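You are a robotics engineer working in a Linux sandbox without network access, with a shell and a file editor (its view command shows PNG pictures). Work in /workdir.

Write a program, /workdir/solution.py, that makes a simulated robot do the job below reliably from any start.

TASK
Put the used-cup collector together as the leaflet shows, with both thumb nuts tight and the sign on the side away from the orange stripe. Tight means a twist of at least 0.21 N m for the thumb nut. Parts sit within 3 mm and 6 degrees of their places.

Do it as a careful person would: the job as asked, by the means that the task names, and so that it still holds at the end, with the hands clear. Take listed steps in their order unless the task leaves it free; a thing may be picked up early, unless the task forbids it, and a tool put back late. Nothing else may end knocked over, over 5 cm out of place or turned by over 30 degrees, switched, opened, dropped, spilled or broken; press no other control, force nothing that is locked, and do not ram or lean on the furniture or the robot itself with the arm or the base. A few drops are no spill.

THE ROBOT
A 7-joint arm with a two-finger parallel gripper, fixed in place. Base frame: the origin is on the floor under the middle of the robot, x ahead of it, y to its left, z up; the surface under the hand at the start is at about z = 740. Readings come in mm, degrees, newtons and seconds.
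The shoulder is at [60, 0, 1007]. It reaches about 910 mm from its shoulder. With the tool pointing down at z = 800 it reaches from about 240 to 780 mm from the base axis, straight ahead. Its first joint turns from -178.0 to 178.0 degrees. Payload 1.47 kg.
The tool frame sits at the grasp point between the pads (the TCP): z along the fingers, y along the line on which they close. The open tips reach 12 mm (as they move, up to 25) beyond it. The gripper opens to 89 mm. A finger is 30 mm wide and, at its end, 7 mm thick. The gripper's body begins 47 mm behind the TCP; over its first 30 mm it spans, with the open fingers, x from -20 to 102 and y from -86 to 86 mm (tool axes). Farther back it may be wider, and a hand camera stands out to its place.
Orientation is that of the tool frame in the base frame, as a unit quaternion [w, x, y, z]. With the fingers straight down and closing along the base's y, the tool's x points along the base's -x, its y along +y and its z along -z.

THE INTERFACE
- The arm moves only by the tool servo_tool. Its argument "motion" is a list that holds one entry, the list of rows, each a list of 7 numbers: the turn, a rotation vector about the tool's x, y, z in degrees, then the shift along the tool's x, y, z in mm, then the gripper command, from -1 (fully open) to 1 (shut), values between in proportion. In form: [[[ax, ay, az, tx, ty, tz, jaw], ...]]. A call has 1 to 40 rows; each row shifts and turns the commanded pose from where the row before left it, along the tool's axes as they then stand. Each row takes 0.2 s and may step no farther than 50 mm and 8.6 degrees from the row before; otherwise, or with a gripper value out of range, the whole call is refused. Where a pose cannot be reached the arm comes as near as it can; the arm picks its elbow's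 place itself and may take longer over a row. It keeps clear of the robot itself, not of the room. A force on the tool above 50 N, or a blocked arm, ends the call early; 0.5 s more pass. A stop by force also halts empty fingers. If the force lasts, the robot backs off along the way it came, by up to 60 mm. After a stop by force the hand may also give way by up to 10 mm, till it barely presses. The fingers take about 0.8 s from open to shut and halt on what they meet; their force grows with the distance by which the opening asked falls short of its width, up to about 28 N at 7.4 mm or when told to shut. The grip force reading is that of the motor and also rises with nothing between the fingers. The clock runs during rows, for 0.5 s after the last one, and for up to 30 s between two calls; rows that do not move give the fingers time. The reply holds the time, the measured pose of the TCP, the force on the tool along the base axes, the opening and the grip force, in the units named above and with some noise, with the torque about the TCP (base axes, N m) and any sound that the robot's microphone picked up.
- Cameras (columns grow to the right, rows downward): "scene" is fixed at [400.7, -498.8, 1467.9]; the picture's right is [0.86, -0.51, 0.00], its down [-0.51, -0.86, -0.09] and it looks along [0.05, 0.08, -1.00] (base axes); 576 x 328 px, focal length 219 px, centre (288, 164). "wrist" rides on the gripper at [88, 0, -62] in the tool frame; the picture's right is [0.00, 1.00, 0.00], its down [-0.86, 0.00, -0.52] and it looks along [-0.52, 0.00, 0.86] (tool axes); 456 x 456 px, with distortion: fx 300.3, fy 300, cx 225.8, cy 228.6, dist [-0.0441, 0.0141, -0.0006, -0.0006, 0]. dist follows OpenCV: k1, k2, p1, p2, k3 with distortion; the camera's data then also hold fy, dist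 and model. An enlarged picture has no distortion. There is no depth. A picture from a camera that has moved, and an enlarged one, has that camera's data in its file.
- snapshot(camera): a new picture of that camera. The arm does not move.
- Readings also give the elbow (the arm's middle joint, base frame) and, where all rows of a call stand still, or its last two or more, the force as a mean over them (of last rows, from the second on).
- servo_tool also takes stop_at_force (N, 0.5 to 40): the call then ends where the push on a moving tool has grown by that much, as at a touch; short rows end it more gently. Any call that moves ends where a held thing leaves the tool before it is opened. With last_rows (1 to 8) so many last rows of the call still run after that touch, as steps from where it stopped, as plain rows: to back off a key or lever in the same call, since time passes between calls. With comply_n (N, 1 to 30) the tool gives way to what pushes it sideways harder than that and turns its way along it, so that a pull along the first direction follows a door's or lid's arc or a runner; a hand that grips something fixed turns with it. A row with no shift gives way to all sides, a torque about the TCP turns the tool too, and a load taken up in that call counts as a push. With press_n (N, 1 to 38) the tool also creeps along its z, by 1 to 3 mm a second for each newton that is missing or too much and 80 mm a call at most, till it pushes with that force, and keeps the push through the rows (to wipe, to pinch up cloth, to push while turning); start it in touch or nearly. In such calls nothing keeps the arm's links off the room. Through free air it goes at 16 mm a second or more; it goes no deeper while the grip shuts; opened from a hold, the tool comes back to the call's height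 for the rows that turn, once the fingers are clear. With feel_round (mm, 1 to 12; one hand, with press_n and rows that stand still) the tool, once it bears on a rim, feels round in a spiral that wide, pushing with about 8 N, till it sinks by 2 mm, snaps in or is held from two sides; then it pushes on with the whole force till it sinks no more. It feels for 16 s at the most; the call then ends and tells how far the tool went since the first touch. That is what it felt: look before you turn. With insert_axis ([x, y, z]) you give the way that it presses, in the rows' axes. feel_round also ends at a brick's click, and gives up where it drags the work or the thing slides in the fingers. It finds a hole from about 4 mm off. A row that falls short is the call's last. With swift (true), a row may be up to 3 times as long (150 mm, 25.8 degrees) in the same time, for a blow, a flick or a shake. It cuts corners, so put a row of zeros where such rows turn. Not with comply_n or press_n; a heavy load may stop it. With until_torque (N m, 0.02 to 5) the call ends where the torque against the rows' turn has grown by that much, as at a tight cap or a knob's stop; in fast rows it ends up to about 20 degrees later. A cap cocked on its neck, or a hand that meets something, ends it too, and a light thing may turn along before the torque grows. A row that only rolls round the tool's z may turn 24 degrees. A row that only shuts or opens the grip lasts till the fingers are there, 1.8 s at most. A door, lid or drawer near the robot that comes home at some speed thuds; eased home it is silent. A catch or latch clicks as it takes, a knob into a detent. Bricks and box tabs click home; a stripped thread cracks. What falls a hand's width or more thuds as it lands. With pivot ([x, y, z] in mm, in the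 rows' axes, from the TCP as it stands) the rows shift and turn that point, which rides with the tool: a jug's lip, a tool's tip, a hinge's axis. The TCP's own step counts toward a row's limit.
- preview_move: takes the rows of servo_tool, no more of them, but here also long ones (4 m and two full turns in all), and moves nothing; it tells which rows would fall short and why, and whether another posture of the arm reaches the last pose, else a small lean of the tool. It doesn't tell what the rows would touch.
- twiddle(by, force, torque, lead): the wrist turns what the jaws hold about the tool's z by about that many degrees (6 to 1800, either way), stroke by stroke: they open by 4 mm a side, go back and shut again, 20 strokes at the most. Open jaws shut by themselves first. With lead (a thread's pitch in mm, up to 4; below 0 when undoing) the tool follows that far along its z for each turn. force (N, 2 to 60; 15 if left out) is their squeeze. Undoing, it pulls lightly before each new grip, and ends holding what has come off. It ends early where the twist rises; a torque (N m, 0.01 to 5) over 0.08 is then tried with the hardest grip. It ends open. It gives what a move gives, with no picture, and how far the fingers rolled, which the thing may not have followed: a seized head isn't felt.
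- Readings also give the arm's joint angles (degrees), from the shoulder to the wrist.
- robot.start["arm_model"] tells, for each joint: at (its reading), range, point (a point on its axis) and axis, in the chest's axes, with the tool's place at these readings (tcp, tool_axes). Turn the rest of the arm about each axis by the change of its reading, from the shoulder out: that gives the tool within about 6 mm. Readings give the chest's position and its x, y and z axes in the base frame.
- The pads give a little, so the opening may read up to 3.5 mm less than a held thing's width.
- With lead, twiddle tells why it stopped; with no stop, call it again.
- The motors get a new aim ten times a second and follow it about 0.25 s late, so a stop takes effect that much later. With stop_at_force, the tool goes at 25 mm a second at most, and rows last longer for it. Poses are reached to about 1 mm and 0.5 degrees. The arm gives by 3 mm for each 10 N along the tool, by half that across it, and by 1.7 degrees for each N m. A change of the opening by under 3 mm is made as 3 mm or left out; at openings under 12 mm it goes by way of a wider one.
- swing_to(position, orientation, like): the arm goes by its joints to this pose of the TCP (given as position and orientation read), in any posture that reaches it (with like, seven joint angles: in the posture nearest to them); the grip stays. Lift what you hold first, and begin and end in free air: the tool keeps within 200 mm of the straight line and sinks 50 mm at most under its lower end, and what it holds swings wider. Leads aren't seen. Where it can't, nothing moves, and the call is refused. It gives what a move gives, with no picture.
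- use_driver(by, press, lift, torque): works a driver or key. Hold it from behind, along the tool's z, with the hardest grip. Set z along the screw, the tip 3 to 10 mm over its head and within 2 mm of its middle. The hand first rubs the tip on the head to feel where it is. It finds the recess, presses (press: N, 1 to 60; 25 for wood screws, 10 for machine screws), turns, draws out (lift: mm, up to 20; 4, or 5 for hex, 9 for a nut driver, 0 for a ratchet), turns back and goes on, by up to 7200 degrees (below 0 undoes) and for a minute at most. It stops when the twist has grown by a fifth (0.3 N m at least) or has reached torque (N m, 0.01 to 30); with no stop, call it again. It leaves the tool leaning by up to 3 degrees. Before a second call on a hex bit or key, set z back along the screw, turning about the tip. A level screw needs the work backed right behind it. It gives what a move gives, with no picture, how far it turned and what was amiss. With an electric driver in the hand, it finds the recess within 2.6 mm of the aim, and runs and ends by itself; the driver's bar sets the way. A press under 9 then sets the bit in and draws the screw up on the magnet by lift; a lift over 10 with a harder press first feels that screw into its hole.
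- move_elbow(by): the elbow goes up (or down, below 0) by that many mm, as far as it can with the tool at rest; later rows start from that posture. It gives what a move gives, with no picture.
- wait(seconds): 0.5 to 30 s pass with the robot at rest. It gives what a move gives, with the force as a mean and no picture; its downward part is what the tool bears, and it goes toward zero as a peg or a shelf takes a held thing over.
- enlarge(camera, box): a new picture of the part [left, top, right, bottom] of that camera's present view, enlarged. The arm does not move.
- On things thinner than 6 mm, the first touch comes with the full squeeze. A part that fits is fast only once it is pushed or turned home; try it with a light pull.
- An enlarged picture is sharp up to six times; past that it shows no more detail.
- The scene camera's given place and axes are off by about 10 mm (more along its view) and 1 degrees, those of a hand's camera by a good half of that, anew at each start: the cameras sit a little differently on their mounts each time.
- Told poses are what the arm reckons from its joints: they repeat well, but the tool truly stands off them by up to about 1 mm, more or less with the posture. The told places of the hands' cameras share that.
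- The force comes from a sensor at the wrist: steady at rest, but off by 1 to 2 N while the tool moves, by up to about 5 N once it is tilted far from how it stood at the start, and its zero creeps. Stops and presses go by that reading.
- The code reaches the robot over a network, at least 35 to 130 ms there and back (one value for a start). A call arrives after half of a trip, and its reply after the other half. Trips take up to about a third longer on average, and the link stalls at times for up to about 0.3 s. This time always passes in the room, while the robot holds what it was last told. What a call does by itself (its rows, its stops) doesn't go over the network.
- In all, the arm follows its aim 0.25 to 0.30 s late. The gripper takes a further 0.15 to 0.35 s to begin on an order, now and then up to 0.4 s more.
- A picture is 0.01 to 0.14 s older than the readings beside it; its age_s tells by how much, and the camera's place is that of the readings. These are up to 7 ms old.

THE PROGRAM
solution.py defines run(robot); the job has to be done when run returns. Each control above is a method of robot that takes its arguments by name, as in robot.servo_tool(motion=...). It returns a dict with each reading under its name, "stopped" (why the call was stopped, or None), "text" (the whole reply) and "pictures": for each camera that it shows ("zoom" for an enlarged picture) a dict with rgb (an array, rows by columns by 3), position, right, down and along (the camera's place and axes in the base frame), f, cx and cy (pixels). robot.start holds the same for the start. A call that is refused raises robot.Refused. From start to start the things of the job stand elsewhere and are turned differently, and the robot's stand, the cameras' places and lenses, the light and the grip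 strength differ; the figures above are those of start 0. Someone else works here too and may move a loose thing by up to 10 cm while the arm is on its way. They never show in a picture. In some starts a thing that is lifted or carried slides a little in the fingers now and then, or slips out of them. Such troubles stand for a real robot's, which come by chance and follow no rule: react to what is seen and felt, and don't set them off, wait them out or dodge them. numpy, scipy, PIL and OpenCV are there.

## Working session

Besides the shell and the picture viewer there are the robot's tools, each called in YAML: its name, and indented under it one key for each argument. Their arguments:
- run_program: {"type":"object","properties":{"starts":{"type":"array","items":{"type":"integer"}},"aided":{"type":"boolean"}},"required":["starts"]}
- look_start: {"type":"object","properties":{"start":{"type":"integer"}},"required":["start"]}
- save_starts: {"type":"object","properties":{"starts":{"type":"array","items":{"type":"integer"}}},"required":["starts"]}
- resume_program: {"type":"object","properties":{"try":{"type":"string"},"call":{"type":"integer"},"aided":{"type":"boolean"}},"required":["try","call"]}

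Start 0 reads:
time_s: 0.0
position: [5.2, -437.8, 1001.5]
orientation: [0.0, 0.001, 1.0, 0.0]
force: [0.0, 0.0, 0.0]
ft_torque: [0.0, 0.0, 0.0]
grip_width: 88.9
finger_force: 0.0
joint angles: [-96.7, -6.6, -0.4, 118.5, -0.1, 68.1, 83.0]
elbow: [57.0, -18.0, 1303.9]
chest position: [0.1, 0.1, 1006.9]
chest axes: [[1.0, -0.0002, 0.0], [0.0002, 1.0, 0.0], [0.0, 0.0, 1.0]]
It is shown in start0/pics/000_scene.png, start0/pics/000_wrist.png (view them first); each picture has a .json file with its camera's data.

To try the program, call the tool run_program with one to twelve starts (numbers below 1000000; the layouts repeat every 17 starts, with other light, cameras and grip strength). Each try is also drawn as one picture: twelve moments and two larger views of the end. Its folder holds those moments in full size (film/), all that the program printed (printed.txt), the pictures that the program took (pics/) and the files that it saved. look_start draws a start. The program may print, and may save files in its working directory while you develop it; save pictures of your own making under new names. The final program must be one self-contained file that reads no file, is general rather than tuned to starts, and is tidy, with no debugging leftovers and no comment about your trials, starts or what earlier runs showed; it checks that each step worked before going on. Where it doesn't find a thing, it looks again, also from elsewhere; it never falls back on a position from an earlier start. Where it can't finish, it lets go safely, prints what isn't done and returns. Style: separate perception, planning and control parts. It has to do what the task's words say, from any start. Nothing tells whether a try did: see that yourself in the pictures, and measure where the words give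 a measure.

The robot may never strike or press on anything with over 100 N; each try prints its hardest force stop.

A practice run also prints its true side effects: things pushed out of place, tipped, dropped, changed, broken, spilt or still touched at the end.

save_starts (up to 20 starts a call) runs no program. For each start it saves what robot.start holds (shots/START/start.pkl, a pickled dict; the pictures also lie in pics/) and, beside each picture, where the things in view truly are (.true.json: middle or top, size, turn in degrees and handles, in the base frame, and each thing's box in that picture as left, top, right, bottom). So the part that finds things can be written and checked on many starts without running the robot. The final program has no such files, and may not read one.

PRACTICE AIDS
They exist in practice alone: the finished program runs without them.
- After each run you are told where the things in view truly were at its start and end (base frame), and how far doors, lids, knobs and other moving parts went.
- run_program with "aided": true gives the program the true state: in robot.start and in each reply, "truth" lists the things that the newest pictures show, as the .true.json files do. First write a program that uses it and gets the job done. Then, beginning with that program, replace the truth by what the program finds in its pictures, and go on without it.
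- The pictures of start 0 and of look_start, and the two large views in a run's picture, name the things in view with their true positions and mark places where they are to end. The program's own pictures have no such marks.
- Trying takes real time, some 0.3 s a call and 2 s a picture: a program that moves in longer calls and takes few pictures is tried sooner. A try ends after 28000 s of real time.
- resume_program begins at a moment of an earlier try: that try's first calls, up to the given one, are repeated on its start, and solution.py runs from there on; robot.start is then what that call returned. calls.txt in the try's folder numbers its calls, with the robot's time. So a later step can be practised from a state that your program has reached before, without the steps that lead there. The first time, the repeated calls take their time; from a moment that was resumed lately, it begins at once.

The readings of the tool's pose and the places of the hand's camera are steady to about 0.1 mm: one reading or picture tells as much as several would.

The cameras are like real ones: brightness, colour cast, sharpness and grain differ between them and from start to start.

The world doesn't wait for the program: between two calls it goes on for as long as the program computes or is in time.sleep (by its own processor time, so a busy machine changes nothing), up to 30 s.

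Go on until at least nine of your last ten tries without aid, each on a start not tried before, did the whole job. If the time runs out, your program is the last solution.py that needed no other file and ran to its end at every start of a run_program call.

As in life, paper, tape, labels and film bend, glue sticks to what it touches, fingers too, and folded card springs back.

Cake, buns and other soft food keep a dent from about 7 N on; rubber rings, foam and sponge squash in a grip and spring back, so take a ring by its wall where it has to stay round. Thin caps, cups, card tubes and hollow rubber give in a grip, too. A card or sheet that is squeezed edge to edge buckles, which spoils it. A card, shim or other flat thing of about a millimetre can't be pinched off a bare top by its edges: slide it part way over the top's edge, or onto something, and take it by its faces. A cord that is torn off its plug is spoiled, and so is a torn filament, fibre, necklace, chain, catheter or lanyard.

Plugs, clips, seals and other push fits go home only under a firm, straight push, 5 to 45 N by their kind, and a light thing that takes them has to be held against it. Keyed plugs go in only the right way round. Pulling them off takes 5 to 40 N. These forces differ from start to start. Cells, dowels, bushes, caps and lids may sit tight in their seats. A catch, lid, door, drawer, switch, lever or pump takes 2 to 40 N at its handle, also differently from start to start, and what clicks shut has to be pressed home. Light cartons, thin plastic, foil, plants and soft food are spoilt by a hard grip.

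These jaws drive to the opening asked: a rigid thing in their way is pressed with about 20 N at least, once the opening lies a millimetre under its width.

```bash
cd /workdir; ls -laR . | head -50; cat start0/pics/*.json; nproc; free -g; python3 -c "import sys, cv2, scipy, numpy; print(sys.version, cv2.__version__, scipy.__version__, numpy.__version__)"
```

```text
.:
total 16
drwxr-xr-x  4 agent agent 4096 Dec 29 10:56 .
drwxr-xr-x 22 root  root  4096 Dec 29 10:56 ..
drwxr-xr-x  2 agent agent 4096 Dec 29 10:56 pics
drwxr-xr-x  3 agent agent 4096 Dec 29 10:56 start0

./pics:
total 8
drwxr-xr-x 2 agent agent 4096 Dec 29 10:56 .
drwxr-xr-x 4 agent agent 4096 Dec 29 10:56 ..

./start0:
total 12
drwxr-xr-x 3 agent agent 4096 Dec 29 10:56 .
drwxr-xr-x 4 agent agent 4096 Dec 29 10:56 ..
drwxr-xr-x 2 agent agent 4096 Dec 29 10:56 pics

./start0/pics:
total 600
drwxr-xr-x 2 agent agent   4096 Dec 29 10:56 .
drwxr-xr-x 3 agent agent   4096 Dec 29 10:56 ..
-rw-r--r-- 1 agent agent    197 Jan  1  1970 000_scene.json
-rw-r--r-- 1 agent agent 293980 Jan  1  1970 000_scene.png
-rw-r--r-- 1 agent agent    276 Jan  1  1970 000_wrist.json
-rw-r--r-- 1 agent agent 302548 Jan  1  1970 000_wrist.png
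{"position": [400.7, -498.8, 1467.9], "right": [0.8604, -0.5095, 0.0], "down": [-0.5074, -0.8568, -0.0915], "along": [0.0466, 0.0787, -0.9958], "f": 219.2, "cx": 288.0, "cy": 164.0, "age_s": 0.057}{"position": [-83.4, -437.6, 1062.8], "right": [0.0009, 1.0, -0.0001], "down": [0.8564, -0.0006, 0.5163], "along": [0.5163, -0.0006, -0.8564], "f": 300.3, "cx": 225.8, "cy": 228.6, "fy": 300.0, "dist": [-0.0441, 0.0141, -0.0006, -0.0006, 0], "model": "radial", "age_s": 0.045}2
               total        used        free      shared  buff/cache   available
Mem:               3           0           3           0           0           3
Swap:              0           0           0
3.13.15 (main, Aug  5 2026, 12:25:43) [GCC 15.3.0] 4.12.0 1.16.1 2.3.5
```

View /workdir/start0/pics/000_scene.png

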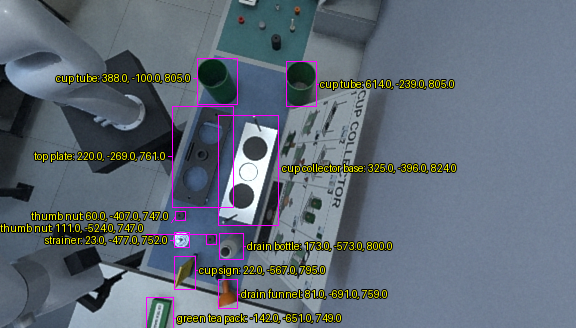

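View /workdir/start0/pics/000_wrist.png

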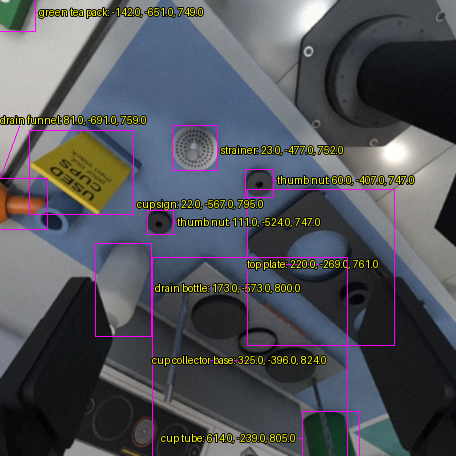

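save_starts:
  starts: [0,1,2,3,4,5,6,7,8,9,10,11,12,13,14,15,16]

```text
shots/0: start.pkl, pics/000_scene.true.json, pics/000_wrist.true.json
shots/1: start.pkl, pics/000_scene.true.json, pics/000_wrist.true.json
shots/2: start.pkl, pics/000_scene.true.json, pics/000_wrist.true.json
shots/3: start.pkl, pics/000_scene.true.json, pics/000_wrist.true.json
shots/4: start.pkl, pics/000_scene.true.json, pics/000_wrist.true.json
shots/5: start.pkl, pics/000_scene.true.json, pics/000_wrist.true.json
shots/6: start.pkl, pics/000_scene.true.json, pics/000_wrist.true.json
shots/7: start.pkl, pics/000_scene.true.json, pics/000_wrist.true.json
shots/8: start.pkl, pics/000_scene.true.json, pics/000_wrist.true.json
shots/9: start.pkl, pics/000_scene.true.json, pics/000_wrist.true.json
shots/10: start.pkl, pics/000_scene.true.json, pics/000_wrist.true.json
shots/11: start.pkl, pics/000_scene.true.json, pics/000_wrist.true.json
shots/12: start.pkl, pics/000_scene.true.json, pics/000_wrist.true.json
shots/13: start.pkl, pics/000_scene.true.json, pics/000_wrist.true.json
shots/14: start.pkl, pics/000_scene.true.json, pics/000_wrist.true.json
shots/15: start.pkl, pics/000_scene.true.json, pics/000_wrist.true.json
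shots/16: start.pkl, pics/000_scene.true.json, pics/000_wrist.true.json
```

look_start:
  start: 1

```text
time_s: 0.0
position: [92.5, -370.5, 1080.8]
orientation: [0.0, 0.0, 1.0, 0.0]
force: [0.0, 0.0, 0.0]
ft_torque: [0.0, 0.0, 0.0]
grip_width: 88.7
finger_force: 0.1
joint angles: [-86.0, -20.6, 0.8, 118.8, 0.3, 81.8, 94.7]
elbow: [57.1, 53.8, 1300.0]
chest position: [-0.2, 0.1, 1007.0]
chest axes: [[1.0, 0.0, 0.0], [0.0, 1.0, 0.0], [0.0, 0.0, 1.0]]
pictures: runs/002_start1/pics/000_scene.png, runs/002_start1/pics/000_wrist.png
```

```bash
cd /workdir; ls -R shots/0 runs; python3 - <<'E'
import pickle, json
s=pickle.load(open('shots/0/start.pkl','rb'))
for k,v in s.items():
    if k=='pictures':
        for c,p in v.items(): print(c,{a:(b.shape if a=='rgb' else b) for a,b in p.items()})
    else: print(k,':',v)
print(open('shots/0/pics/000_scene.true.json').read())
E
```

```text
runs:
002_start1

runs/002_start1:
pics

runs/002_start1/pics:
000_scene.json
000_scene.png
000_wrist.json
000_wrist.png

shots/0:
pics
start.pkl

shots/0/pics:
000_scene.json
000_scene.png
000_scene.true.json
000_wrist.json
000_wrist.png
000_wrist.true.json
stopped : None
text : time_s: 0.0
position: [5.2, -437.8, 1001.5]
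orientation: [0.0, 0.001, 1.0, 0.0]
force: [0.0, 0.0, 0.0]
ft_torque: [0.0, 0.0, 0.0]
grip_width: 88.9
finger_force: 0.0
joint angles: [-96.7, -6.6, -0.4, 118.5, -0.1, 68.1, 83.0]
elbow: [57.0, -18.0, 1303.9]
chest position: [0.1, 0.1, 1006.9]
chest axes: [[1.0, -0.0002, 0.0], [0.0002, 1.0, 0.0], [0.0, 0.0, 1.0]]
time_s : 0.0
position : [5.2, -437.8, 1001.5]
orientation : [0.0, 0.001, 1.0, 0.0]
force : [0.0, 0.0, 0.0]
ft_torque : [0.0, 0.0, 0.0]
grip_width : 88.9
finger_force : 0.0
joint angles : [-96.7, -6.6, -0.4, 118.5, -0.1, 68.1, 83.0]
elbow : [57.0, -18.0, 1303.9]
chest position : [0.1, 0.1, 1006.9]
chest axes : [[1.0, -0.0002, 0.0], [0.0002, 1.0, 0.0], [0.0, 0.0, 1.0]]
scene {'position': array([ 400.7, -498.8, 1467.9]), 'right': array([ 0.8604, -0.5095,  0.    ]), 'down': array([-0.5074, -0.8568, -0.0915]), 'along': array([ 0.0466,  0.0787, -0.9958]), 'f': 219.2, 'cx': 288.0, 'cy': 164.0, 'age_s': 0.057, 'rgb': (328, 576, 3)}
wrist {'position': array([ -83.4, -437.6, 1062.8]), 'right': array([ 9.e-04,  1.e+00, -1.e-04]), 'down': array([ 8.564e-01, -6.000e-04,  5.163e-01]), 'along': array([ 5.163e-01, -6.000e-04, -8.564e-01]), 'f': 300.3, 'cx': 225.8, 'cy': 228.6, 'fy': 300.0, 'dist': array([-0.0441,  0.0141, -0.0006, -0.0006,  0.    ]), 'model': 'radial', 'age_s': 0.045, 'rgb': (456, 456, 3)}
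arm_model : {'at': [-96.71, -6.58, -0.39, 118.47, -0.06, 68.1, 82.96], 'range': [[-175.0, 175.0], [-116.0, 118.0], [-175.0, 175.0], [-3.0, 181.0], [-175.0, 175.0], [-95.0, 178.0], [-175.0, 175.0]], 'point': [[60.0, 0.0, 0.0], [60.0, 0.0, 0.0], [63.9, 33.4, 291.1], [57.5, -18.4, 297.1], [14.7, -362.4, 241.3], [14.7, -362.4, 241.3], [5.3, -437.9, 144.3]], 'axis': [[0.0, 0.0, 1.0], [0.9932, -0.1168, 0.0], [0.0134, 0.1139, 0.9934], [0.9923, -0.1236, 0.0008], [-0.1144, -0.9208, -0.3728], [0.9924, -0.1232, -0.0001], [-0.0001, -0.0001, -1.0]], 'slides': [False, False, False, False, False, False, False], 'tcp': [5.3, -437.9, -5.5], 'tool_axes': [[-1.0, 0.0007, 0.0001], [0.0007, 1.0, -0.0001], [-0.0001, -0.0001, -1.0]]}
{"time_s": 0.0, "things": [{"name": "drain bottle", "centre": [173.0, -573.0, 800.0], "size": [54.0, 54.0, 120.0], "yaw": -164.0, "tilt": 0, "foot_top_z": [740.0, 860.0], "box": [219, 233, 243, 259]}, {"name": "top plate", "centre": [220.0, -269.0, 761.0], "size": [330.0, 110.0, 22.0], "yaw": 44.0, "tilt": 0, "foot_top_z": [750.0, 772.0], "box": [172, 106, 233, 207]}, {"name": "cup tube", "centre": [388.0, -100.0, 805.0], "size": [92.0, 92.0, 130.0], "yaw": -139.0, "tilt": 0, "foot_top_z": [740.0, 870.0], "box": [197, 58, 237, 104]}, {"name": "cup tube", "centre": [614.0, -239.0, 805.0], "size": [92.0, 92.0, 130.0], "yaw": 16.0, "tilt": 0, "foot_top_z": [740.0, 870.0], "box": [286, 61, 316, 106]}, {"name": "drain funnel", "centre": [81.0, -691.0, 759.0], "size": [58.0, 58.0, 70.0], "yaw": -26.0, "tilt": 71, "foot_top_z": [710.0, 808.0], "box": [218, 279, 237, 308]}, {"name": "strainer", "centre": [23.0, -477.0, 752.0], "size": [49.0, 49.0, 25.0], "yaw": -57.0, "tilt": 0, "foot_top_z": [740.0, 765.0], "box": [174, 232, 189, 247]}, {"name": "cup sign", "centre": [22.0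, -567.0, 795.0], "size": [60.0, 4.0, 110.0], "yaw": -135.0, "tilt": 1, "foot_top_z": [740.0, 850.0], "box": [174, 256, 195, 289]}, {"name": "thumb nut", "centre": [111.0, -524.0, 747.0], "size": [30.0, 30.0, 15.0], "yaw": -105.0, "tilt": 0, "foot_top_z": [740.0, 755.0], "box": [206, 234, 216, 244]}, {"name": "thumb nut", "centre": [60.0, -407.0, 747.0], "size": [30.0, 30.0, 15.0], "yaw": -39.0, "tilt": 0, "foot_top_z": [740.0, 755.0], "box": [175, 211, 185, 220]}, {"name": "green tea pack", "centre": [-142.0, -651.0, 749.0], "size": [100.0, 56.0, 18.0], "yaw": -131.0, "tilt": 0, "foot_top_z": [740.0, 758.0], "box": [146, 297, 173, 328]}, {"name": "cup collector base", "centre": [325.0, -396.0, 824.0], "size": [330.0, 116.0, 167.0], "yaw": -135.0, "tilt": 0, "foot_top_z": [740.0, 907.0], "box": [218, 115, 278, 225]}]}
```

View /workdir/runs/002_start1/pics/000_scene.png

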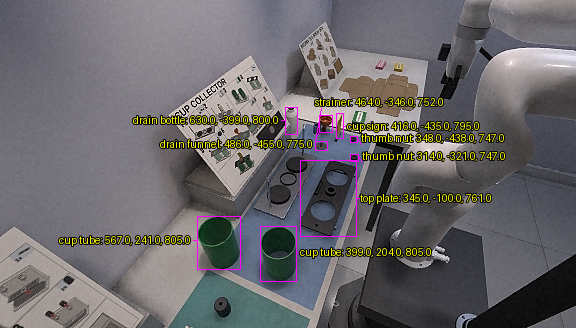

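View /workdir/runs/002_start1/pics/000_wrist.png

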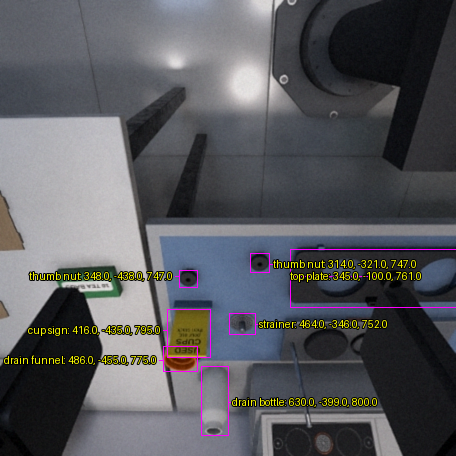

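```bash
cd /workdir; mkdir -p dev; python3 - <<'E'
import pickle, json, numpy as np, cv2
ims=[];ws=[]
for i in range(17):
    s=pickle.load(open(f'shots/{i}/start.pkl','rb'))
    im=s['pictures']['scene']['rgb'].copy(); cv2.putText(im,str(i),(5,25),0,0.9,(255,0,0),2); ims.append(im)
    im=s['pictures']['wrist']['rgb'].copy(); cv2.putText(im,str(i),(5,25),0,0.9,(255,0,0),2); ws.append(im)
    p=s['pictures']['scene']
    print(i,s['position'],s['orientation'],s['joint angles'],s['chest position'],p['position'],p['along'],p['f'],p['rgb'].shape, s['pictures']['wrist']['f'])
def mont(ims,nc):
    while len(ims)%nc: ims=ims+[np.zeros_like(ims[0])]
    return np.vstack([np.hstack(ims[i:i+nc]) for i in range(0,len(ims),nc)])
cv2.imwrite('dev/m1.png',mont(ims[:9],3)[...,::-1]);cv2.imwrite('dev/m2.png',mont(ims[9:],3)[...,::-1])
cv2.imwrite('dev/m3.png',mont(ws[:9],3)[...,::-1])
for i in range(17):
    T={}
    print('---',i)
    seen=set()
    for c in ('scene','wrist'):
        for t in json.load(open(f'shots/{i}/pics/000_{c}.true.json'))['things']:
            k=(t['name'],tuple(t['centre']))
            if k in seen: continue
            seen.add(k)
    print([ (k[0].split()[-1],[int(x) for x in k[1]]) for k in sorted(seen)])
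E
```

```text
0 [5.2, -437.8, 1001.5] [0.0, 0.001, 1.0, 0.0] [-96.7, -6.6, -0.4, 118.5, -0.1, 68.1, 83.0] [0.1, 0.1, 1006.9] [ 400.7 -498.8 1467.9] [ 0.0466  0.0787 -0.9958] 219.2 (328, 576, 3) 300.3
1 [92.5, -370.5, 1080.8] [0.0, 0.0, 1.0, 0.0] [-86.0, -20.6, 0.8, 118.8, 0.3, 81.8, 94.7] [-0.2, 0.1, 1007.0] [ 224.2  490.1 1473.1] [ 0.2843 -0.6519 -0.703 ] 259.2 (328, 576, 3) 300.3
2 [310.9, -408.5, 1091.7] [0.0, -0.001, 1.0, 0.0] [-58.2, 0.4, -0.2, 96.0, 0.0, 83.6, 121.5] [-0.1, -0.0, 1007.3] [ 228.1  491.3 1314. ] [ 0.5397 -0.5765 -0.6135] 237.7 (328, 576, 3) 300.3
3 [442.5, -11.0, 1076.8] [0.0, 0.0, 1.0, 0.0] [78.1, -43.9, -54.2, 115.3, -34.3, 93.4, -149.2] [0.0, -0.0, 1007.1] [ 230.5  495.2 1313.5] [ 0.6988 -0.319  -0.6402] 207.4 (328, 576, 3) 300.3
4 [-51.6, -441.3, 1021.9] [-0.001, 0.002, 1.0, 0.001] [-102.8, -4.4, -1.3, 112.8, -0.2, 71.6, 76.2] [-0.1, -0.0, 1007.0] [  50.8 -645.  1468.9] [ 0.0528  0.326  -0.9439] 196.2 (328, 576, 3) 300.3
5 [400.3, -133.8, 1078.5] [0.0, 0.0, 1.0, 0.0] [-27.9, -21.9, 5.1, 120.2, 2.0, 81.7, 156.6] [-0.1, 0.0, 1007.1] [ 394.7 -641.4 1312.5] [-0.3512  0.5673 -0.7449] 234.0 (328, 576, 3) 300.3
6 [460.3, -47.9, 1004.5] [-0.001, -0.001, 1.0, 0.0] [-94.3, -50.7, 63.8, 121.8, 44.0, 87.6, 135.4] [-0.2, -0.2, 1007.0] [ 220.7 -490.1 1311.9] [ 0.0434  0.6554 -0.754 ] 236.8 (328, 576, 3) 300.3
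7 [418.3, -196.8, 1059.4] [0.0, -0.002, 1.0, 0.0] [-43.8, -14.1, 13.2, 116.0, 3.3, 77.8, 148.1] [0.1, -0.1, 1007.0] [ 231.1 -639.6 1470. ] [ 0.551   0.5163 -0.6556] 245.6 (328, 576, 3) 300.3
8 [164.5, -414.3, 1006.7] [-0.001, -0.002, 1.0, 0.001] [-75.9, -9.4, 0.1, 120.5, 0.0, 69.0, 104.0] [-0.0, -0.0, 1006.9] [ 217.3 -643.4 1310.4] [-0.1733  0.4397 -0.8813] 203.9 (328, 576, 3) 300.3
9 [452.5, -100.4, 1037.9] [0.0, -0.001, 1.0, 0.0] [-98.5, -44.2, 61.2, 117.5, 37.7, 88.1, 132.5] [0.1, -0.0, 1007.1] [  58.5 -496.8 1311.7] [ 0.5636  0.2123 -0.7983] 199.9 (328, 576, 3) 300.3
10 [415.9, -203.1, 1020.9] [0.0, 0.001, 1.0, 0.0] [-40.5, -13.4, 9.8, 121.9, 2.4, 71.3, 148.3] [0.2, 0.1, 1007.1] [ 225.6 -645.9 1310.4] [ 0.371   0.2716 -0.888 ] 182.2 (328, 576, 3) 300.3
11 [105.1, -446.3, 1027.6] [0.0, 0.001, 1.0, 0.001] [-83.3, -5.7, -0.9, 113.3, -0.1, 72.5, 95.9] [-0.1, 0.1, 1006.9] [  48.4 -641.7 1470.7] [-0.1076  0.5471 -0.8301] 176.4 (328, 576, 3) 300.3
12 [257.4, -330.9, 1045.5] [0.0, 0.001, 1.0, 0.001] [-59.1, -18.1, -0.1, 122.4, 0.0, 75.8, 120.9] [-0.1, 0.1, 1007.2] [ 401.5 -639.8 1312.7] [ 0.1003  0.6741 -0.7318] 236.2 (328, 576, 3) 300.3
13 [49.2, -453.6, 1004.1] [0.0, 0.001, 1.0, 0.0] [-90.9, -4.3, -0.4, 115.6, 0.0, 68.7, 88.7] [-0.0, 0.0, 1006.9] [ 397.9 -498.9 1468.9] [-0.1412  0.0722 -0.9873] 207.5 (328, 576, 3) 300.3
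14 [87.8, -475.8, 1044.3] [0.001, 0.0, 1.0, 0.0] [-86.4, -0.6, -0.3, 104.9, 0.1, 75.7, 93.3] [-0.1, -0.0, 1007.0] [ 217.4 -643.4 1310.5] [-0.1694  0.439  -0.8824] 189.0 (328, 576, 3) 300.3
15 [146.3, -478.1, 1030.6] [0.0, 0.0, 1.0, 0.0] [-78.8, 1.4, -0.9, 104.9, 0.0, 73.8, 100.3] [-0.1, -0.2, 1007.1] [ 219.5 -644.7 1309.6] [-0.0327  0.3475 -0.9371] 248.9 (328, 576, 3) 300.3
16 [461.4, -188.9, 1089.1] [0.0, 0.0, 1.0, 0.0] [-43.7, -7.0, 17.1, 104.3, 2.1, 82.5, 153.0] [-0.2, 0.1, 1007.1] [ 221.9 -495.6 1469.4] [ 0.125   0.2878 -0.9495] 205.7 (328, 576, 3) 300.3
--- 0
[('base', [325, -396, 824]), ('sign', [22, -567, 795]), ('tube', [388, -100, 805]), ('tube', [614, -239, 805]), ('bottle', [173, -573, 800]), ('funnel', [81, -691, 759]), ('pack', [-142, -651, 749]), ('strainer', [23, -477, 752]), ('nut', [60, -407, 747]), ('nut', [111, -524, 747]), ('plate', [220, -269, 761])]
--- 1
[('sign', [416, -435, 795]), ('tube', [399, 204, 805]), ('tube', [567, 241, 805]), ('bottle', [630, -399, 800]), ('funnel', [486, -455, 775]), ('strainer', [464, -346, 752]), ('nut', [314, -321, 747]), ('nut', [348, -438, 747]), ('plate', [345, -100, 761])]
--- 2
[('sign', [567, -385, 795]), ('tube', [510, 325, 805]), ('tube', [769, 315, 805]), ('bottle', [671, -295, 800]), ('funnel', [790, -342, 775]), ('pack', [510, -560, 749]), ('strainer', [575, -270, 752]), ('nut', [472, -291, 747]), ('nut', [616, -371, 747]), ('plate', [495, -50, 761])]
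--- 3
[('base', [510, -150, 824]), ('leaflet', [691, -152, 973]), ('sign', [417, -485, 795]), ('tube', [348, 191, 805]), ('tube', [520, 173, 805]), ('bottle', [485, -409, 800]), ('funnel', [568, -462, 775]), ('strainer', [363, -370, 752]), ('nut', [289, -414, 747]), ('nut', [348, -452, 747]), ('plate', [345, -150, 761])]
--- 4
[('wall', [-243, -656, 741]), ('top', [-267, -681, 741]), ('sign', [93, -567, 795]), ('tube', [502, -57, 805]), ('tube', [583, -201, 805]), ('bottle', [208, -571, 800]), ('funnel', [300, -774, 775]), ('pack', [-71, -651, 749]), ('strainer', [225, -687, 752]), ('nut', [60, -474, 747]), ('nut', [141, -429, 747]), ('plate', [308, -262, 761])]
--- 5
[('base', [460, -50, 824]), ('leaflet', [644, -50, 973]), ('sign', [367, -385, 795]), ('tube', [289, 207, 805]), ('tube', [474, 308, 805]), ('bottle', [342, -292, 800]), ('funnel', [444, -433, 760]), ('strainer', [624, -316, 752]), ('nut', [232, -326, 747]), ('nut', [305, -408, 747]), ('plate', [308, -77, 761])]
--- 6
[('base', [560, 50, 824]), ('leaflet', [744, 50, 973]), ('sign', [466, -285, 795]), ('tube', [362, 405, 805]), ('tube', [541, 305, 805]), ('bottle', [547, -172, 800]), ('funnel', [734, -206, 775]), ('strainer', [399, -200, 752]), ('nut', [394, -307, 747]), ('nut', [473, -169, 747]), ('plate', [395, 50, 761])]
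--- 7
[('base', [460, 50, 824]), ('leaflet', [645, 48, 973]), ('sign', [366, -285, 795]), ('tube', [275, 349, 805]), ('tube', [419, 308, 805]), ('bottle', [453, -208, 800]), ('funnel', [510, -299, 775]), ('pack', [310, -460, 749]), ('strainer', [314, -206, 752]), ('nut', [237, -155, 747]), ('nut', [321, -286, 747]), ('plate', [295, 50, 761])]
--- 8
[('base', [325, -396, 824]), ('leaflet', [455, -526, 973]), ('sign', [22, -567, 795]), ('tube', [432, 19, 805]), ('tube', [566, -204, 805]), ('bottle', [190, -652, 800]), ('funnel', [125, -549, 775]), ('strainer', [-8, -476, 752]), ('nut', [54, -437, 747]), ('nut', [87, -368, 747]), ('plate', [266, -248, 758])]
--- 9
[('base', [431, -361, 824]), ('leaflet', [561, -491, 973]), ('sign', [128, -531, 795]), ('tube', [598, -6, 805]), ('tube', [726, -193, 805]), ('bottle', [236, -576, 800]), ('funnel', [327, -670, 775]), ('float', [679, 141, 752]), ('strainer', [215, -424, 752]), ('bonnet', [742, -7, 763]), ('nut', [134, -399, 747]), ('nut', [162, -323, 747]), ('plate', [377, -226, 757])]
--- 10
[('base', [431, -361, 824]), ('leaflet', [561, -491, 973]), ('sign', [128, -531, 795]), ('tube', [637, -29, 805]), ('tube', [711, -210, 805]), ('bottle', [253, -534, 800]), ('funnel', [376, -721, 775]), ('strainer', [209, -455, 752]), ('nut', [61, -496, 747]), ('nut', [128, -436, 747]), ('plate', [315, -244, 761])]
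--- 11
[('base', [361, -361, 824]), ('leaflet', [490, -491, 973]), ('sign', [57, -531, 795]), ('tube', [437, -82, 805]), ('tube', [645, -130, 805]), ('bottle', [212, -519, 800]), ('funnel', [116, -561, 775]), ('pack', [-106, -615, 749]), ('strainer', [181, -674, 752]), ('nut', [28, -500, 747]), ('nut', [162, -481, 747]), ('plate', [243, -244, 761])]
--- 12
[('sign', [367, -385, 795]), ('tube', [351, 252, 805]), ('tube', [498, 317, 805]), ('bottle', [495, -273, 800]), ('funnel', [454, -332, 760]), ('pack', [310, -560, 749]), ('strainer', [345, -241, 752]), ('nut', [246, -379, 747]), ('nut', [585, -378, 747]), ('plate', [269, -12, 760])]
--- 13
[('base', [396, -467, 824]), ('sign', [93, -637, 795]), ('tube', [571, -87, 805]), ('tube', [600, -268, 805]), ('bottle', [244, -627, 800]), ('funnel', [256, -765, 775]), ('pack', [-71, -721, 749]), ('strainer', [178, -574, 752]), ('nut', [97, -486, 747]), ('nut', [149, -664, 747]), ('plate', [279, -350, 761])]
--- 14
[('base', [396, -467, 824]), ('sign', [93, -637, 795]), ('tube', [509, -143, 805]), ('tube', [676, -342, 805]), ('bottle', [222, -612, 800]), ('funnel', [208, -743, 775]), ('pack', [-71, -721, 749]), ('strainer', [163, -566, 752]), ('nut', [63, -594, 747]), ('nut', [108, -473, 747]), ('plate', [279, -350, 761])]
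--- 15
[('base', [325, -467, 824]), ('leaflet', [455, -597, 973]), ('sign', [22, -637, 795]), ('tube', [430, -205, 805]), ('tube', [600, -300, 805]), ('bottle', [128, -605, 800]), ('funnel', [179, -715, 775]), ('strainer', [70, -670, 752]), ('nut', [-12, -545, 747]), ('nut', [48, -568, 747]), ('plate', [216, -357, 761])]
--- 16
[('base', [431, -431, 824]), ('leaflet', [564, -554, 973]), ('sign', [128, -602, 795]), ('tube', [557, -57, 805]), ('tube', [588, -217, 805]), ('bottle', [233, -586, 800]), ('funnel', [51, -597, 775]), ('strainer', [233, -704, 752]), ('bonnet', [742, -78, 763]), ('nut', [112, -454, 747]), ('nut', [151, -514, 747]), ('plate', [315, -315, 761])]
```

View /workdir/dev/m1.png

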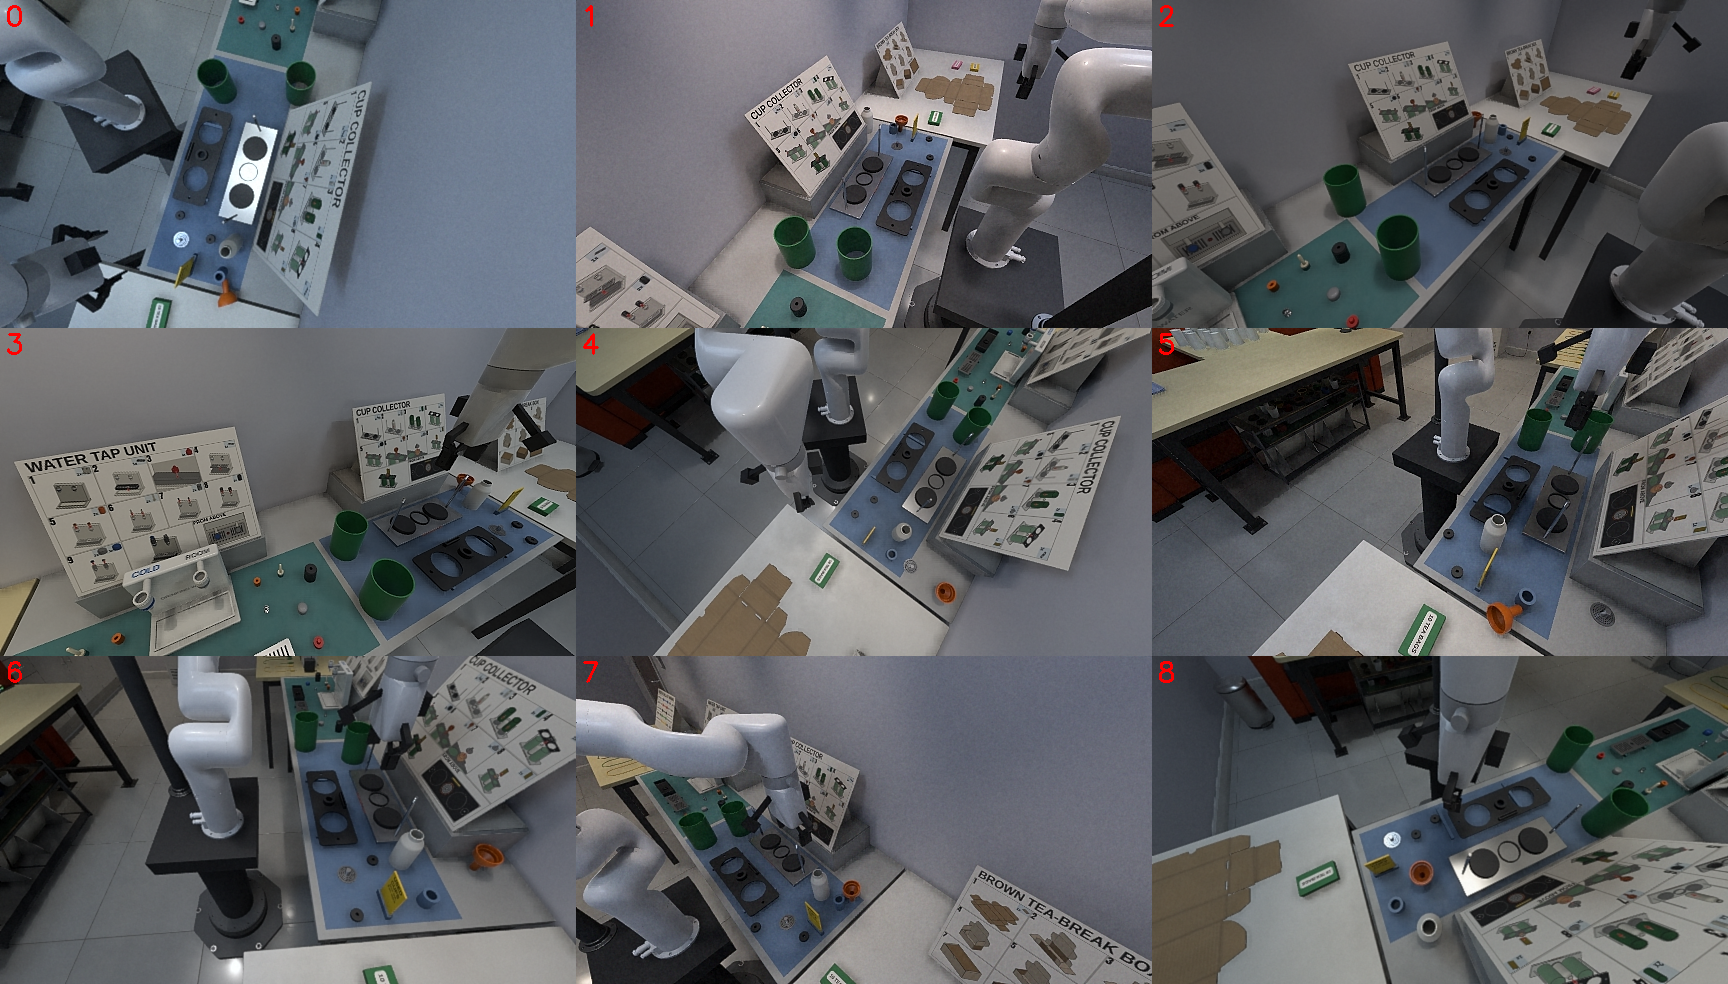

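View /workdir/dev/m2.png

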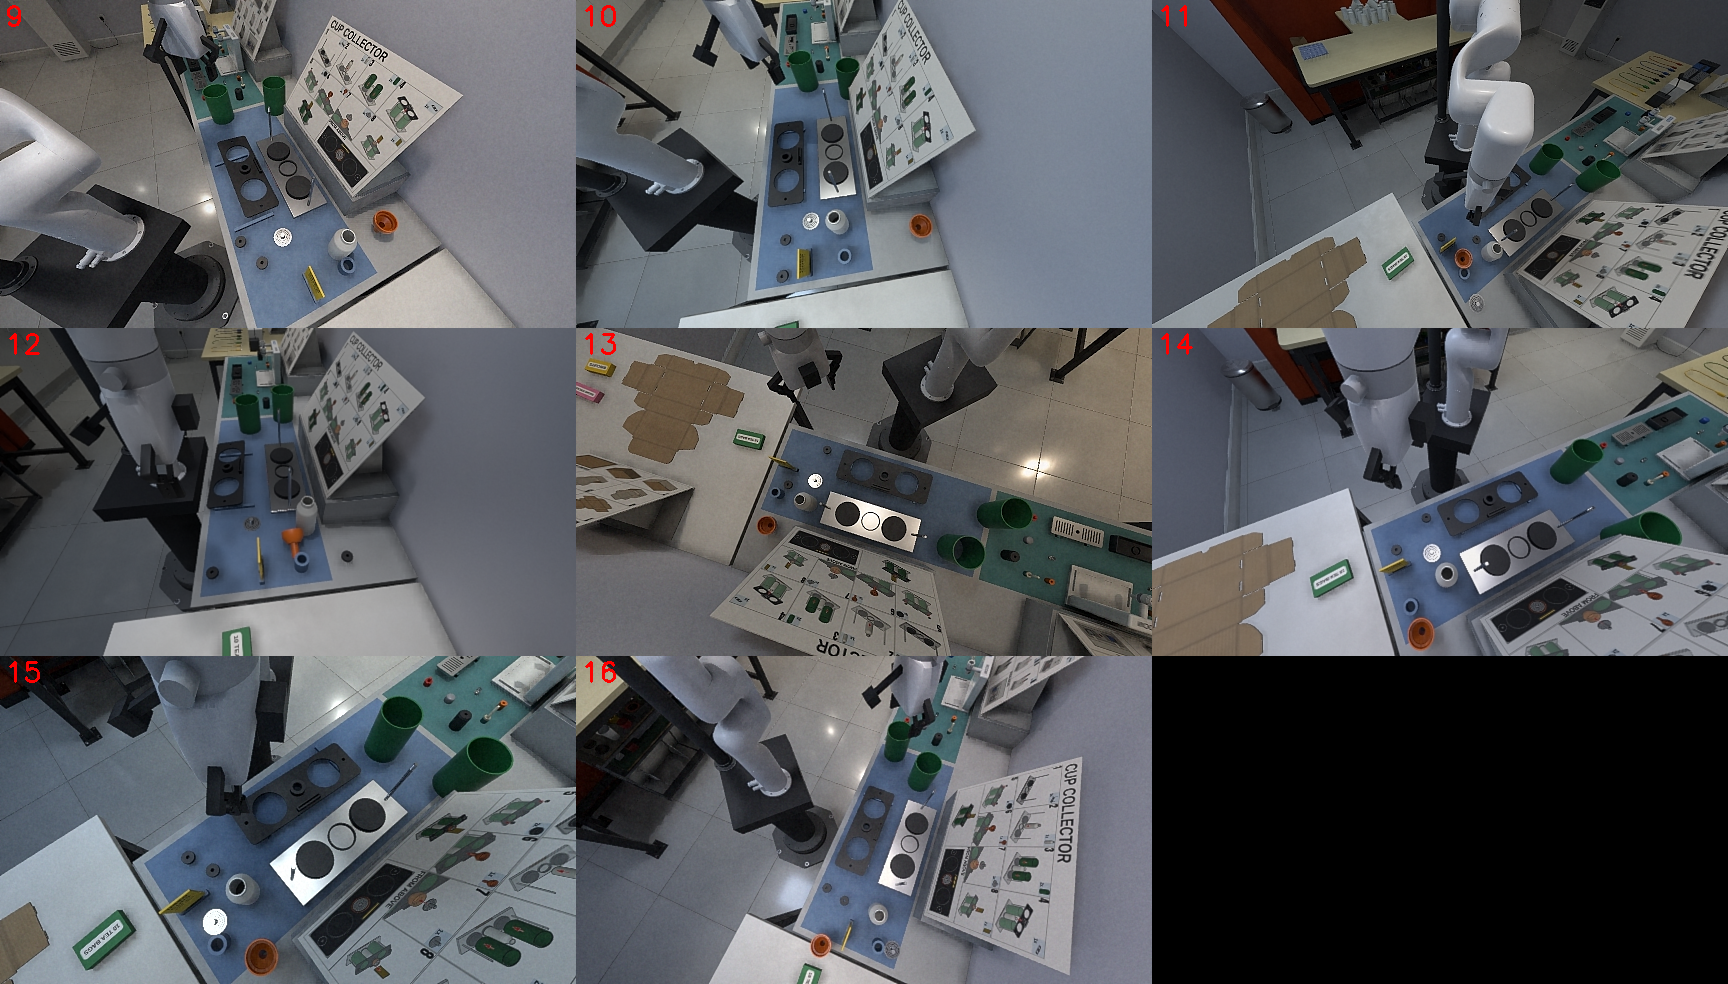

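```bash
cd /workdir; python3 - <<'E'
import json, numpy as np
for i in range(17):
    T={}
    for c in ('scene','wrist'):
        for t in json.load(open(f'shots/{i}/pics/000_{c}.true.json'))['things']:
            T[(t['name'],tuple(t['centre']))]=t
    sg=[t for t in T.values() if t['name']=='cup sign'][0]
    yaw=-45 if abs((sg['yaw']+135+90)%180-90)<10 else 0
    a=np.radians(yaw); R=np.array([[np.cos(a),-np.sin(a)],[np.sin(a),np.cos(a)]])
    o=np.array(sg['centre'][:2])+R@np.array([93,335])
    print('---',i,yaw,o.round())
    for k,t in sorted(T.items()):
        if t['name'] in('green tea pack',) or 'wall' in t['name'] or 'bonnet' in t['name'] or 'float' in t['name']: continue
        ex={a:b for a,b in t.items() if a not in('name','centre','size','yaw','tilt','foot_top_z','box')}
        print('  ',t['name'][-12:].ljust(12),(R.T@(np.array(t['centre'][:2])-o)).round(),t['centre'][2],'yaw',t['yaw']-yaw,'tilt',t['tilt'],ex or '', t['size'] if i==3 else '')
E
```

```text
--- 0 -45 [ 325. -396.]
   llector base [0. 0.] 824.0 yaw -90.0 tilt 0  
   cup sign     [ -93. -335.] 795.0 yaw -90.0 tilt 1  
   cup tube     [-164.  254.] 805.0 yaw -94.0 tilt 0  
   cup tube     [ 94. 316.] 805.0 yaw 61.0 tilt 0  
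   drain bottle [  18. -232.] 800.0 yaw -119.0 tilt 0  
   drain funnel [  36. -381.] 759.0 yaw 19.0 tilt 71  
   strainer     [-156. -271.] 752.0 yaw -12.0 tilt 0  
   thumb nut    [-179. -195.] 747.0 yaw 6.0 tilt 0  
   thumb nut    [ -60. -242.] 747.0 yaw -60.0 tilt 0  
   top plate    [-164.   16.] 761.0 yaw 89.0 tilt 0  
--- 1 0 [ 509. -100.]
   cup sign     [ -93. -335.] 795.0 yaw -90.0 tilt 1  
   cup tube     [-110.  304.] 805.0 yaw 103.0 tilt 0  
   cup tube     [ 58. 341.] 805.0 yaw 72.0 tilt 0  
   drain bottle [ 121. -299.] 800.0 yaw 131.0 tilt 0  
   drain funnel [ -23. -355.] 775.0 yaw 9.0 tilt 3  
   strainer     [ -45. -246.] 752.0 yaw 20.0 tilt 0  
   thumb nut    [-195. -221.] 747.0 yaw -78.0 tilt 0  
   thumb nut    [-161. -338.] 747.0 yaw -19.0 tilt 0  
   top plate    [-164.    0.] 761.0 yaw -90.0 tilt 0  
--- 2 0 [660. -50.]
   cup sign     [ -93. -335.] 795.0 yaw -90.0 tilt 1  
   cup tube     [-150.  375.] 805.0 yaw -92.0 tilt 0  
   cup tube     [109. 365.] 805.0 yaw -126.0 tilt 0  
   drain bottle [  11. -245.] 800.0 yaw -123.0 tilt 0  
   drain funnel [ 130. -292.] 775.0 yaw 96.0 tilt 0  
   strainer     [ -85. -220.] 752.0 yaw -141.0 tilt 0  
   thumb nut    [-188. -241.] 747.0 yaw -132.0 tilt 0  
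   thumb nut    [ -44. -321.] 747.0 yaw 69.0 tilt 0  
   top plate    [-165.    0.] 761.0 yaw -90.0 tilt 0  
--- 3 0 [ 510. -150.]
   llector base [0. 0.] 824.0 yaw -90.0 tilt 0  [330.0, 116.0, 167.0]
   ctor leaflet [181.  -2.] 973.0 yaw -90.0 tilt 0  [420.0, 193.0, 265.0]
   cup sign     [ -93. -335.] 795.0 yaw -90.0 tilt 1  [60.0, 4.0, 110.0]
   cup tube     [-162.  341.] 805.0 yaw -2.0 tilt 0  [92.0, 92.0, 130.0]
   cup tube     [ 10. 323.] 805.0 yaw 160.0 tilt 0  [92.0, 92.0, 130.0]
   drain bottle [ -25. -259.] 800.0 yaw -89.0 tilt 0  [54.0, 54.0, 120.0]
   drain funnel [  58. -312.] 775.0 yaw 166.0 tilt 0  [58.0, 58.0, 70.0]
   strainer     [-147. -220.] 752.0 yaw -82.0 tilt 0  [49.0, 49.0, 25.0]
   thumb nut    [-221. -264.] 747.0 yaw 53.0 tilt 0  [30.0, 30.0, 15.0]
   thumb nut    [-162. -302.] 747.0 yaw -136.0 tilt 0  [30.0, 30.0, 15.0]
   top plate    [-165.    0.] 761.0 yaw -90.0 tilt 0  [330.0, 110.0, 22.0]
--- 4 -45 [ 396. -396.]
   cup sign     [ -93. -335.] 795.0 yaw -90.0 tilt 1  
   cup tube     [-164.  315.] 805.0 yaw 48.0 tilt 0  
   cup tube     [ -5. 270.] 805.0 yaw 208.0 tilt 0  
   drain bottle [  -9. -257.] 800.0 yaw -55.0 tilt 0  
   drain funnel [ 200. -335.] 775.0 yaw 22.0 tilt 0  
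   strainer     [  85. -327.] 752.0 yaw -121.0 tilt 0  
   thumb nut    [-182. -293.] 747.0 yaw 160.0 tilt 0  
   thumb nut    [-157. -203.] 747.0 yaw -20.0 tilt 0  
   top plate    [-157.   33.] 761.0 yaw 93.0 tilt 0  
--- 5 0 [460. -50.]
   llector base [0. 0.] 824.0 yaw -90.0 tilt 0  
   ctor leaflet [184.   0.] 973.0 yaw -90.0 tilt 0  
   cup sign     [ -93. -335.] 795.0 yaw -90.0 tilt 1  
   cup tube     [-171.  257.] 805.0 yaw 135.0 tilt 0  
   cup tube     [ 14. 358.] 805.0 yaw 51.0 tilt 0  
   drain bottle [-118. -242.] 800.0 yaw -12.0 tilt 0  
   drain funnel [ -16. -383.] 760.0 yaw -49.0 tilt 71  
   strainer     [ 164. -266.] 752.0 yaw -77.0 tilt 0  
   thumb nut    [-228. -276.] 747.0 yaw 43.0 tilt 0  
   thumb nut    [-155. -358.] 747.0 yaw 80.0 tilt 0  
   top plate    [-152.  -27.] 761.0 yaw -92.0 tilt 0  
--- 6 0 [559.  50.]
   llector base [1. 0.] 824.0 yaw -90.0 tilt 0  
   ctor leaflet [185.   0.] 973.0 yaw -90.0 tilt 0  
   cup sign     [ -93. -335.] 795.0 yaw -90.0 tilt 1  
   cup tube     [-197.  355.] 805.0 yaw -133.0 tilt 0  
   cup tube     [-18. 255.] 805.0 yaw 51.0 tilt 0  
   drain bottle [ -12. -222.] 800.0 yaw -82.0 tilt 0  
   drain funnel [ 175. -256.] 775.0 yaw -57.0 tilt 0  
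   strainer     [-160. -250.] 752.0 yaw -53.0 tilt 0  
   thumb nut    [-165. -357.] 747.0 yaw -36.0 tilt 0  
   thumb nut    [ -86. -219.] 747.0 yaw -149.0 tilt 0  
   top plate    [-164.    0.] 761.0 yaw -90.0 tilt 0  
--- 7 0 [459.  50.]
   llector base [1. 0.] 824.0 yaw -90.0 tilt 0  
   ctor leaflet [186.  -2.] 973.0 yaw -91.0 tilt 0  
   cup sign     [ -93. -335.] 795.0 yaw -90.0 tilt 1  
   cup tube     [-184.  299.] 805.0 yaw 141.0 tilt 0  
   cup tube     [-40. 258.] 805.0 yaw 11.0 tilt 0  
   drain bottle [  -6. -258.] 800.0 yaw -87.0 tilt 0  
   drain funnel [  51. -349.] 775.0 yaw 178.0 tilt 0  
   strainer     [-145. -256.] 752.0 yaw -28.0 tilt 0  
   thumb nut    [-222. -205.] 747.0 yaw 105.0 tilt 0  
   thumb nut    [-138. -336.] 747.0 yaw 69.0 tilt 0  
   top plate    [-164.    0.] 761.0 yaw -90.0 tilt 0  
--- 8 -45 [ 325. -396.]
   llector base [0. 0.] 824.0 yaw -90.0 tilt 0  
   ctor leaflet [184.   0.] 973.0 yaw -90.0 tilt 0  
   cup sign     [ -93. -335.] 795.0 yaw -90.0 tilt 1  
   cup tube     [-217.  369.] 805.0 yaw 41.0 tilt 0  
   cup tube     [ 35. 306.] 805.0 yaw 130.0 tilt 0  
   drain bottle [  86. -276.] 800.0 yaw 93.0 tilt 0  
   drain funnel [ -33. -249.] 775.0 yaw 168.0 tilt 0  
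   strainer     [-179. -292.] 752.0 yaw -85.0 tilt 0  
   thumb nut    [-162. -220.] 747.0 yaw 65.0 tilt 0  
   thumb nut    [-188. -148.] 747.0 yaw 33.0 tilt 0  
   top plate    [-146.   63.] 758.0 yaw -90.0 tilt 3  
--- 9 -45 [ 431. -360.]
   llector base [ 1. -1.] 824.0 yaw -90.0 tilt 0  
   ctor leaflet [185.  -1.] 973.0 yaw -90.0 tilt 0  
   cup sign     [ -93. -335.] 795.0 yaw -90.0 tilt 1  
   cup tube     [-132.  369.] 805.0 yaw -89.0 tilt 0  
   cup tube     [ 91. 327.] 805.0 yaw 110.0 tilt 0  
   drain bottle [  15. -290.] 800.0 yaw -88.0 tilt 0  
   drain funnel [ 146. -293.] 775.0 yaw 1.0 tilt 0  
   strainer     [-107. -198.] 752.0 yaw -104.0 tilt 0  
   thumb nut    [-182. -237.] 747.0 yaw -5.0 tilt 0  
   thumb nut    [-216. -164.] 747.0 yaw 9.0 tilt 0  
   top plate    [-133.   57.] 757.0 yaw -88.0 tilt 6  
--- 10 -45 [ 431. -360.]
   llector base [ 1. -1.] 824.0 yaw -90.0 tilt 0  
   ctor leaflet [185.  -1.] 973.0 yaw -90.0 tilt 0  
   cup sign     [ -93. -335.] 795.0 yaw -90.0 tilt 1  
   cup tube     [-88. 380.] 805.0 yaw 74.0 tilt 0  
   cup tube     [ 92. 304.] 805.0 yaw 129.0 tilt 0  
   drain bottle [  -2. -249.] 800.0 yaw 4.0 tilt 0  
   drain funnel [ 217. -294.] 775.0 yaw 198.0 tilt 0  
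   strainer     [ -89. -224.] 752.0 yaw -102.0 tilt 0  
   thumb nut    [-165. -358.] 747.0 yaw 173.0 tilt 0  
   thumb nut    [-160. -268.] 747.0 yaw -79.0 tilt 0  
   top plate    [-164.    0.] 761.0 yaw -90.0 tilt 0  
--- 11 -45 [ 360. -360.]
   llector base [2. 0.] 824.0 yaw -90.0 tilt 0  
   ctor leaflet [185.  -1.] 973.0 yaw -90.0 tilt 0  
   cup sign     [ -93. -335.] 795.0 yaw -90.0 tilt 1  
   cup tube     [-142.  251.] 805.0 yaw 190.0 tilt 0  
   cup tube     [ 39. 364.] 805.0 yaw 182.0 tilt 0  
   drain bottle [   8. -217.] 800.0 yaw -94.0 tilt 0  
   drain funnel [ -30. -314.] 775.0 yaw 13.0 tilt 0  
   strainer     [  96. -348.] 752.0 yaw -109.0 tilt 0  
   thumb nut    [-135. -334.] 747.0 yaw -50.0 tilt 0  
   thumb nut    [ -54. -225.] 747.0 yaw 102.0 tilt 0  
   top plate    [-164.   -1.] 761.0 yaw -87.0 tilt 0  
--- 12 0 [460. -50.]
   cup sign     [ -93. -335.] 795.0 yaw -90.0 tilt 1  
   cup tube     [-109.  302.] 805.0 yaw 170.0 tilt 0  
   cup tube     [ 38. 367.] 805.0 yaw 59.0 tilt 0  
   drain bottle [  35. -223.] 800.0 yaw -6.0 tilt 0  
   drain funnel [  -6. -282.] 760.0 yaw 110.0 tilt 69  
   strainer     [-115. -191.] 752.0 yaw -108.0 tilt 0  
   thumb nut    [-214. -329.] 747.0 yaw 42.0 tilt 0  
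   thumb nut    [ 125. -328.] 747.0 yaw 82.0 tilt 0  
   top plate    [-191.   38.] 760.0 yaw -91.0 tilt 5  
--- 13 -45 [ 396. -466.]
   llector base [ 1. -1.] 824.0 yaw -90.0 tilt 0  
   cup sign     [ -93. -335.] 795.0 yaw -90.0 tilt 1  
   cup tube     [-144.  392.] 805.0 yaw 215.0 tilt 0  
   cup tube     [  5. 284.] 805.0 yaw 145.0 tilt 0  
   drain bottle [   7. -221.] 800.0 yaw 165.0 tilt 0  
   drain funnel [ 113. -310.] 775.0 yaw 17.0 tilt 0  
   strainer     [ -77. -230.] 752.0 yaw -59.0 tilt 0  
   thumb nut    [-197. -225.] 747.0 yaw 163.0 tilt 0  
   thumb nut    [ -34. -314.] 747.0 yaw -101.0 tilt 0  
   top plate    [-164.   -1.] 761.0 yaw -90.0 tilt 0  
--- 14 -45 [ 396. -466.]
   llector base [ 1. -1.] 824.0 yaw -90.0 tilt 0  
   cup sign     [ -93. -335.] 795.0 yaw -90.0 tilt 1  
   cup tube     [-148.  308.] 805.0 yaw 60.0 tilt 0  
   cup tube     [111. 286.] 805.0 yaw -90.0 tilt 0  
   drain bottle [ -19. -226.] 800.0 yaw 18.0 tilt 0  
   drain funnel [  63. -329.] 775.0 yaw -30.0 tilt 0  
   strainer     [ -94. -235.] 752.0 yaw -90.0 tilt 0  
   thumb nut    [-145. -326.] 747.0 yaw -27.0 tilt 0  
   thumb nut    [-198. -208.] 747.0 yaw 183.0 tilt 0  
   top plate    [-164.   -1.] 761.0 yaw -90.0 tilt 0  
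--- 15 -45 [ 325. -466.]
   llector base [ 1. -1.] 824.0 yaw -90.0 tilt 0  
   ctor leaflet [185.  -1.] 973.0 yaw -90.0 tilt 0  
   cup sign     [ -93. -335.] 795.0 yaw -90.0 tilt 1  
   cup tube     [-110.  259.] 805.0 yaw 50.0 tilt 0  
   cup tube     [ 77. 312.] 805.0 yaw 176.0 tilt 0  
   drain bottle [ -41. -237.] 800.0 yaw 35.0 tilt 0  
   drain funnel [  73. -279.] 775.0 yaw 93.0 tilt 0  
   strainer     [ -36. -324.] 752.0 yaw 211.0 tilt 0  
   thumb nut    [-182. -294.] 747.0 yaw -84.0 tilt 0  
   thumb nut    [-123. -268.] 747.0 yaw -49.0 tilt 0  
   top plate    [-154.    0.] 761.0 yaw -94.0 tilt 0  
--- 16 -45 [ 431. -431.]
   llector base [0. 0.] 824.0 yaw -90.0 tilt 0  
   ctor leaflet [181.   7.] 973.0 yaw -90.0 tilt 0  
   cup sign     [ -93. -335.] 795.0 yaw -90.0 tilt 1  
   cup tube     [-175.  354.] 805.0 yaw 110.0 tilt 0  
   cup tube     [-40. 263.] 805.0 yaw 87.0 tilt 0  
   drain bottle [ -30. -249.] 800.0 yaw 19.0 tilt 0  
   drain funnel [-151. -386.] 775.0 yaw -132.0 tilt 0  
   strainer     [  53. -333.] 752.0 yaw 168.0 tilt 0  
   thumb nut    [-209. -242.] 747.0 yaw 28.0 tilt 0  
   thumb nut    [-139. -257.] 747.0 yaw -96.0 tilt 0  
   top plate    [-164.    0.] 761.0 yaw -90.0 tilt 0  
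```

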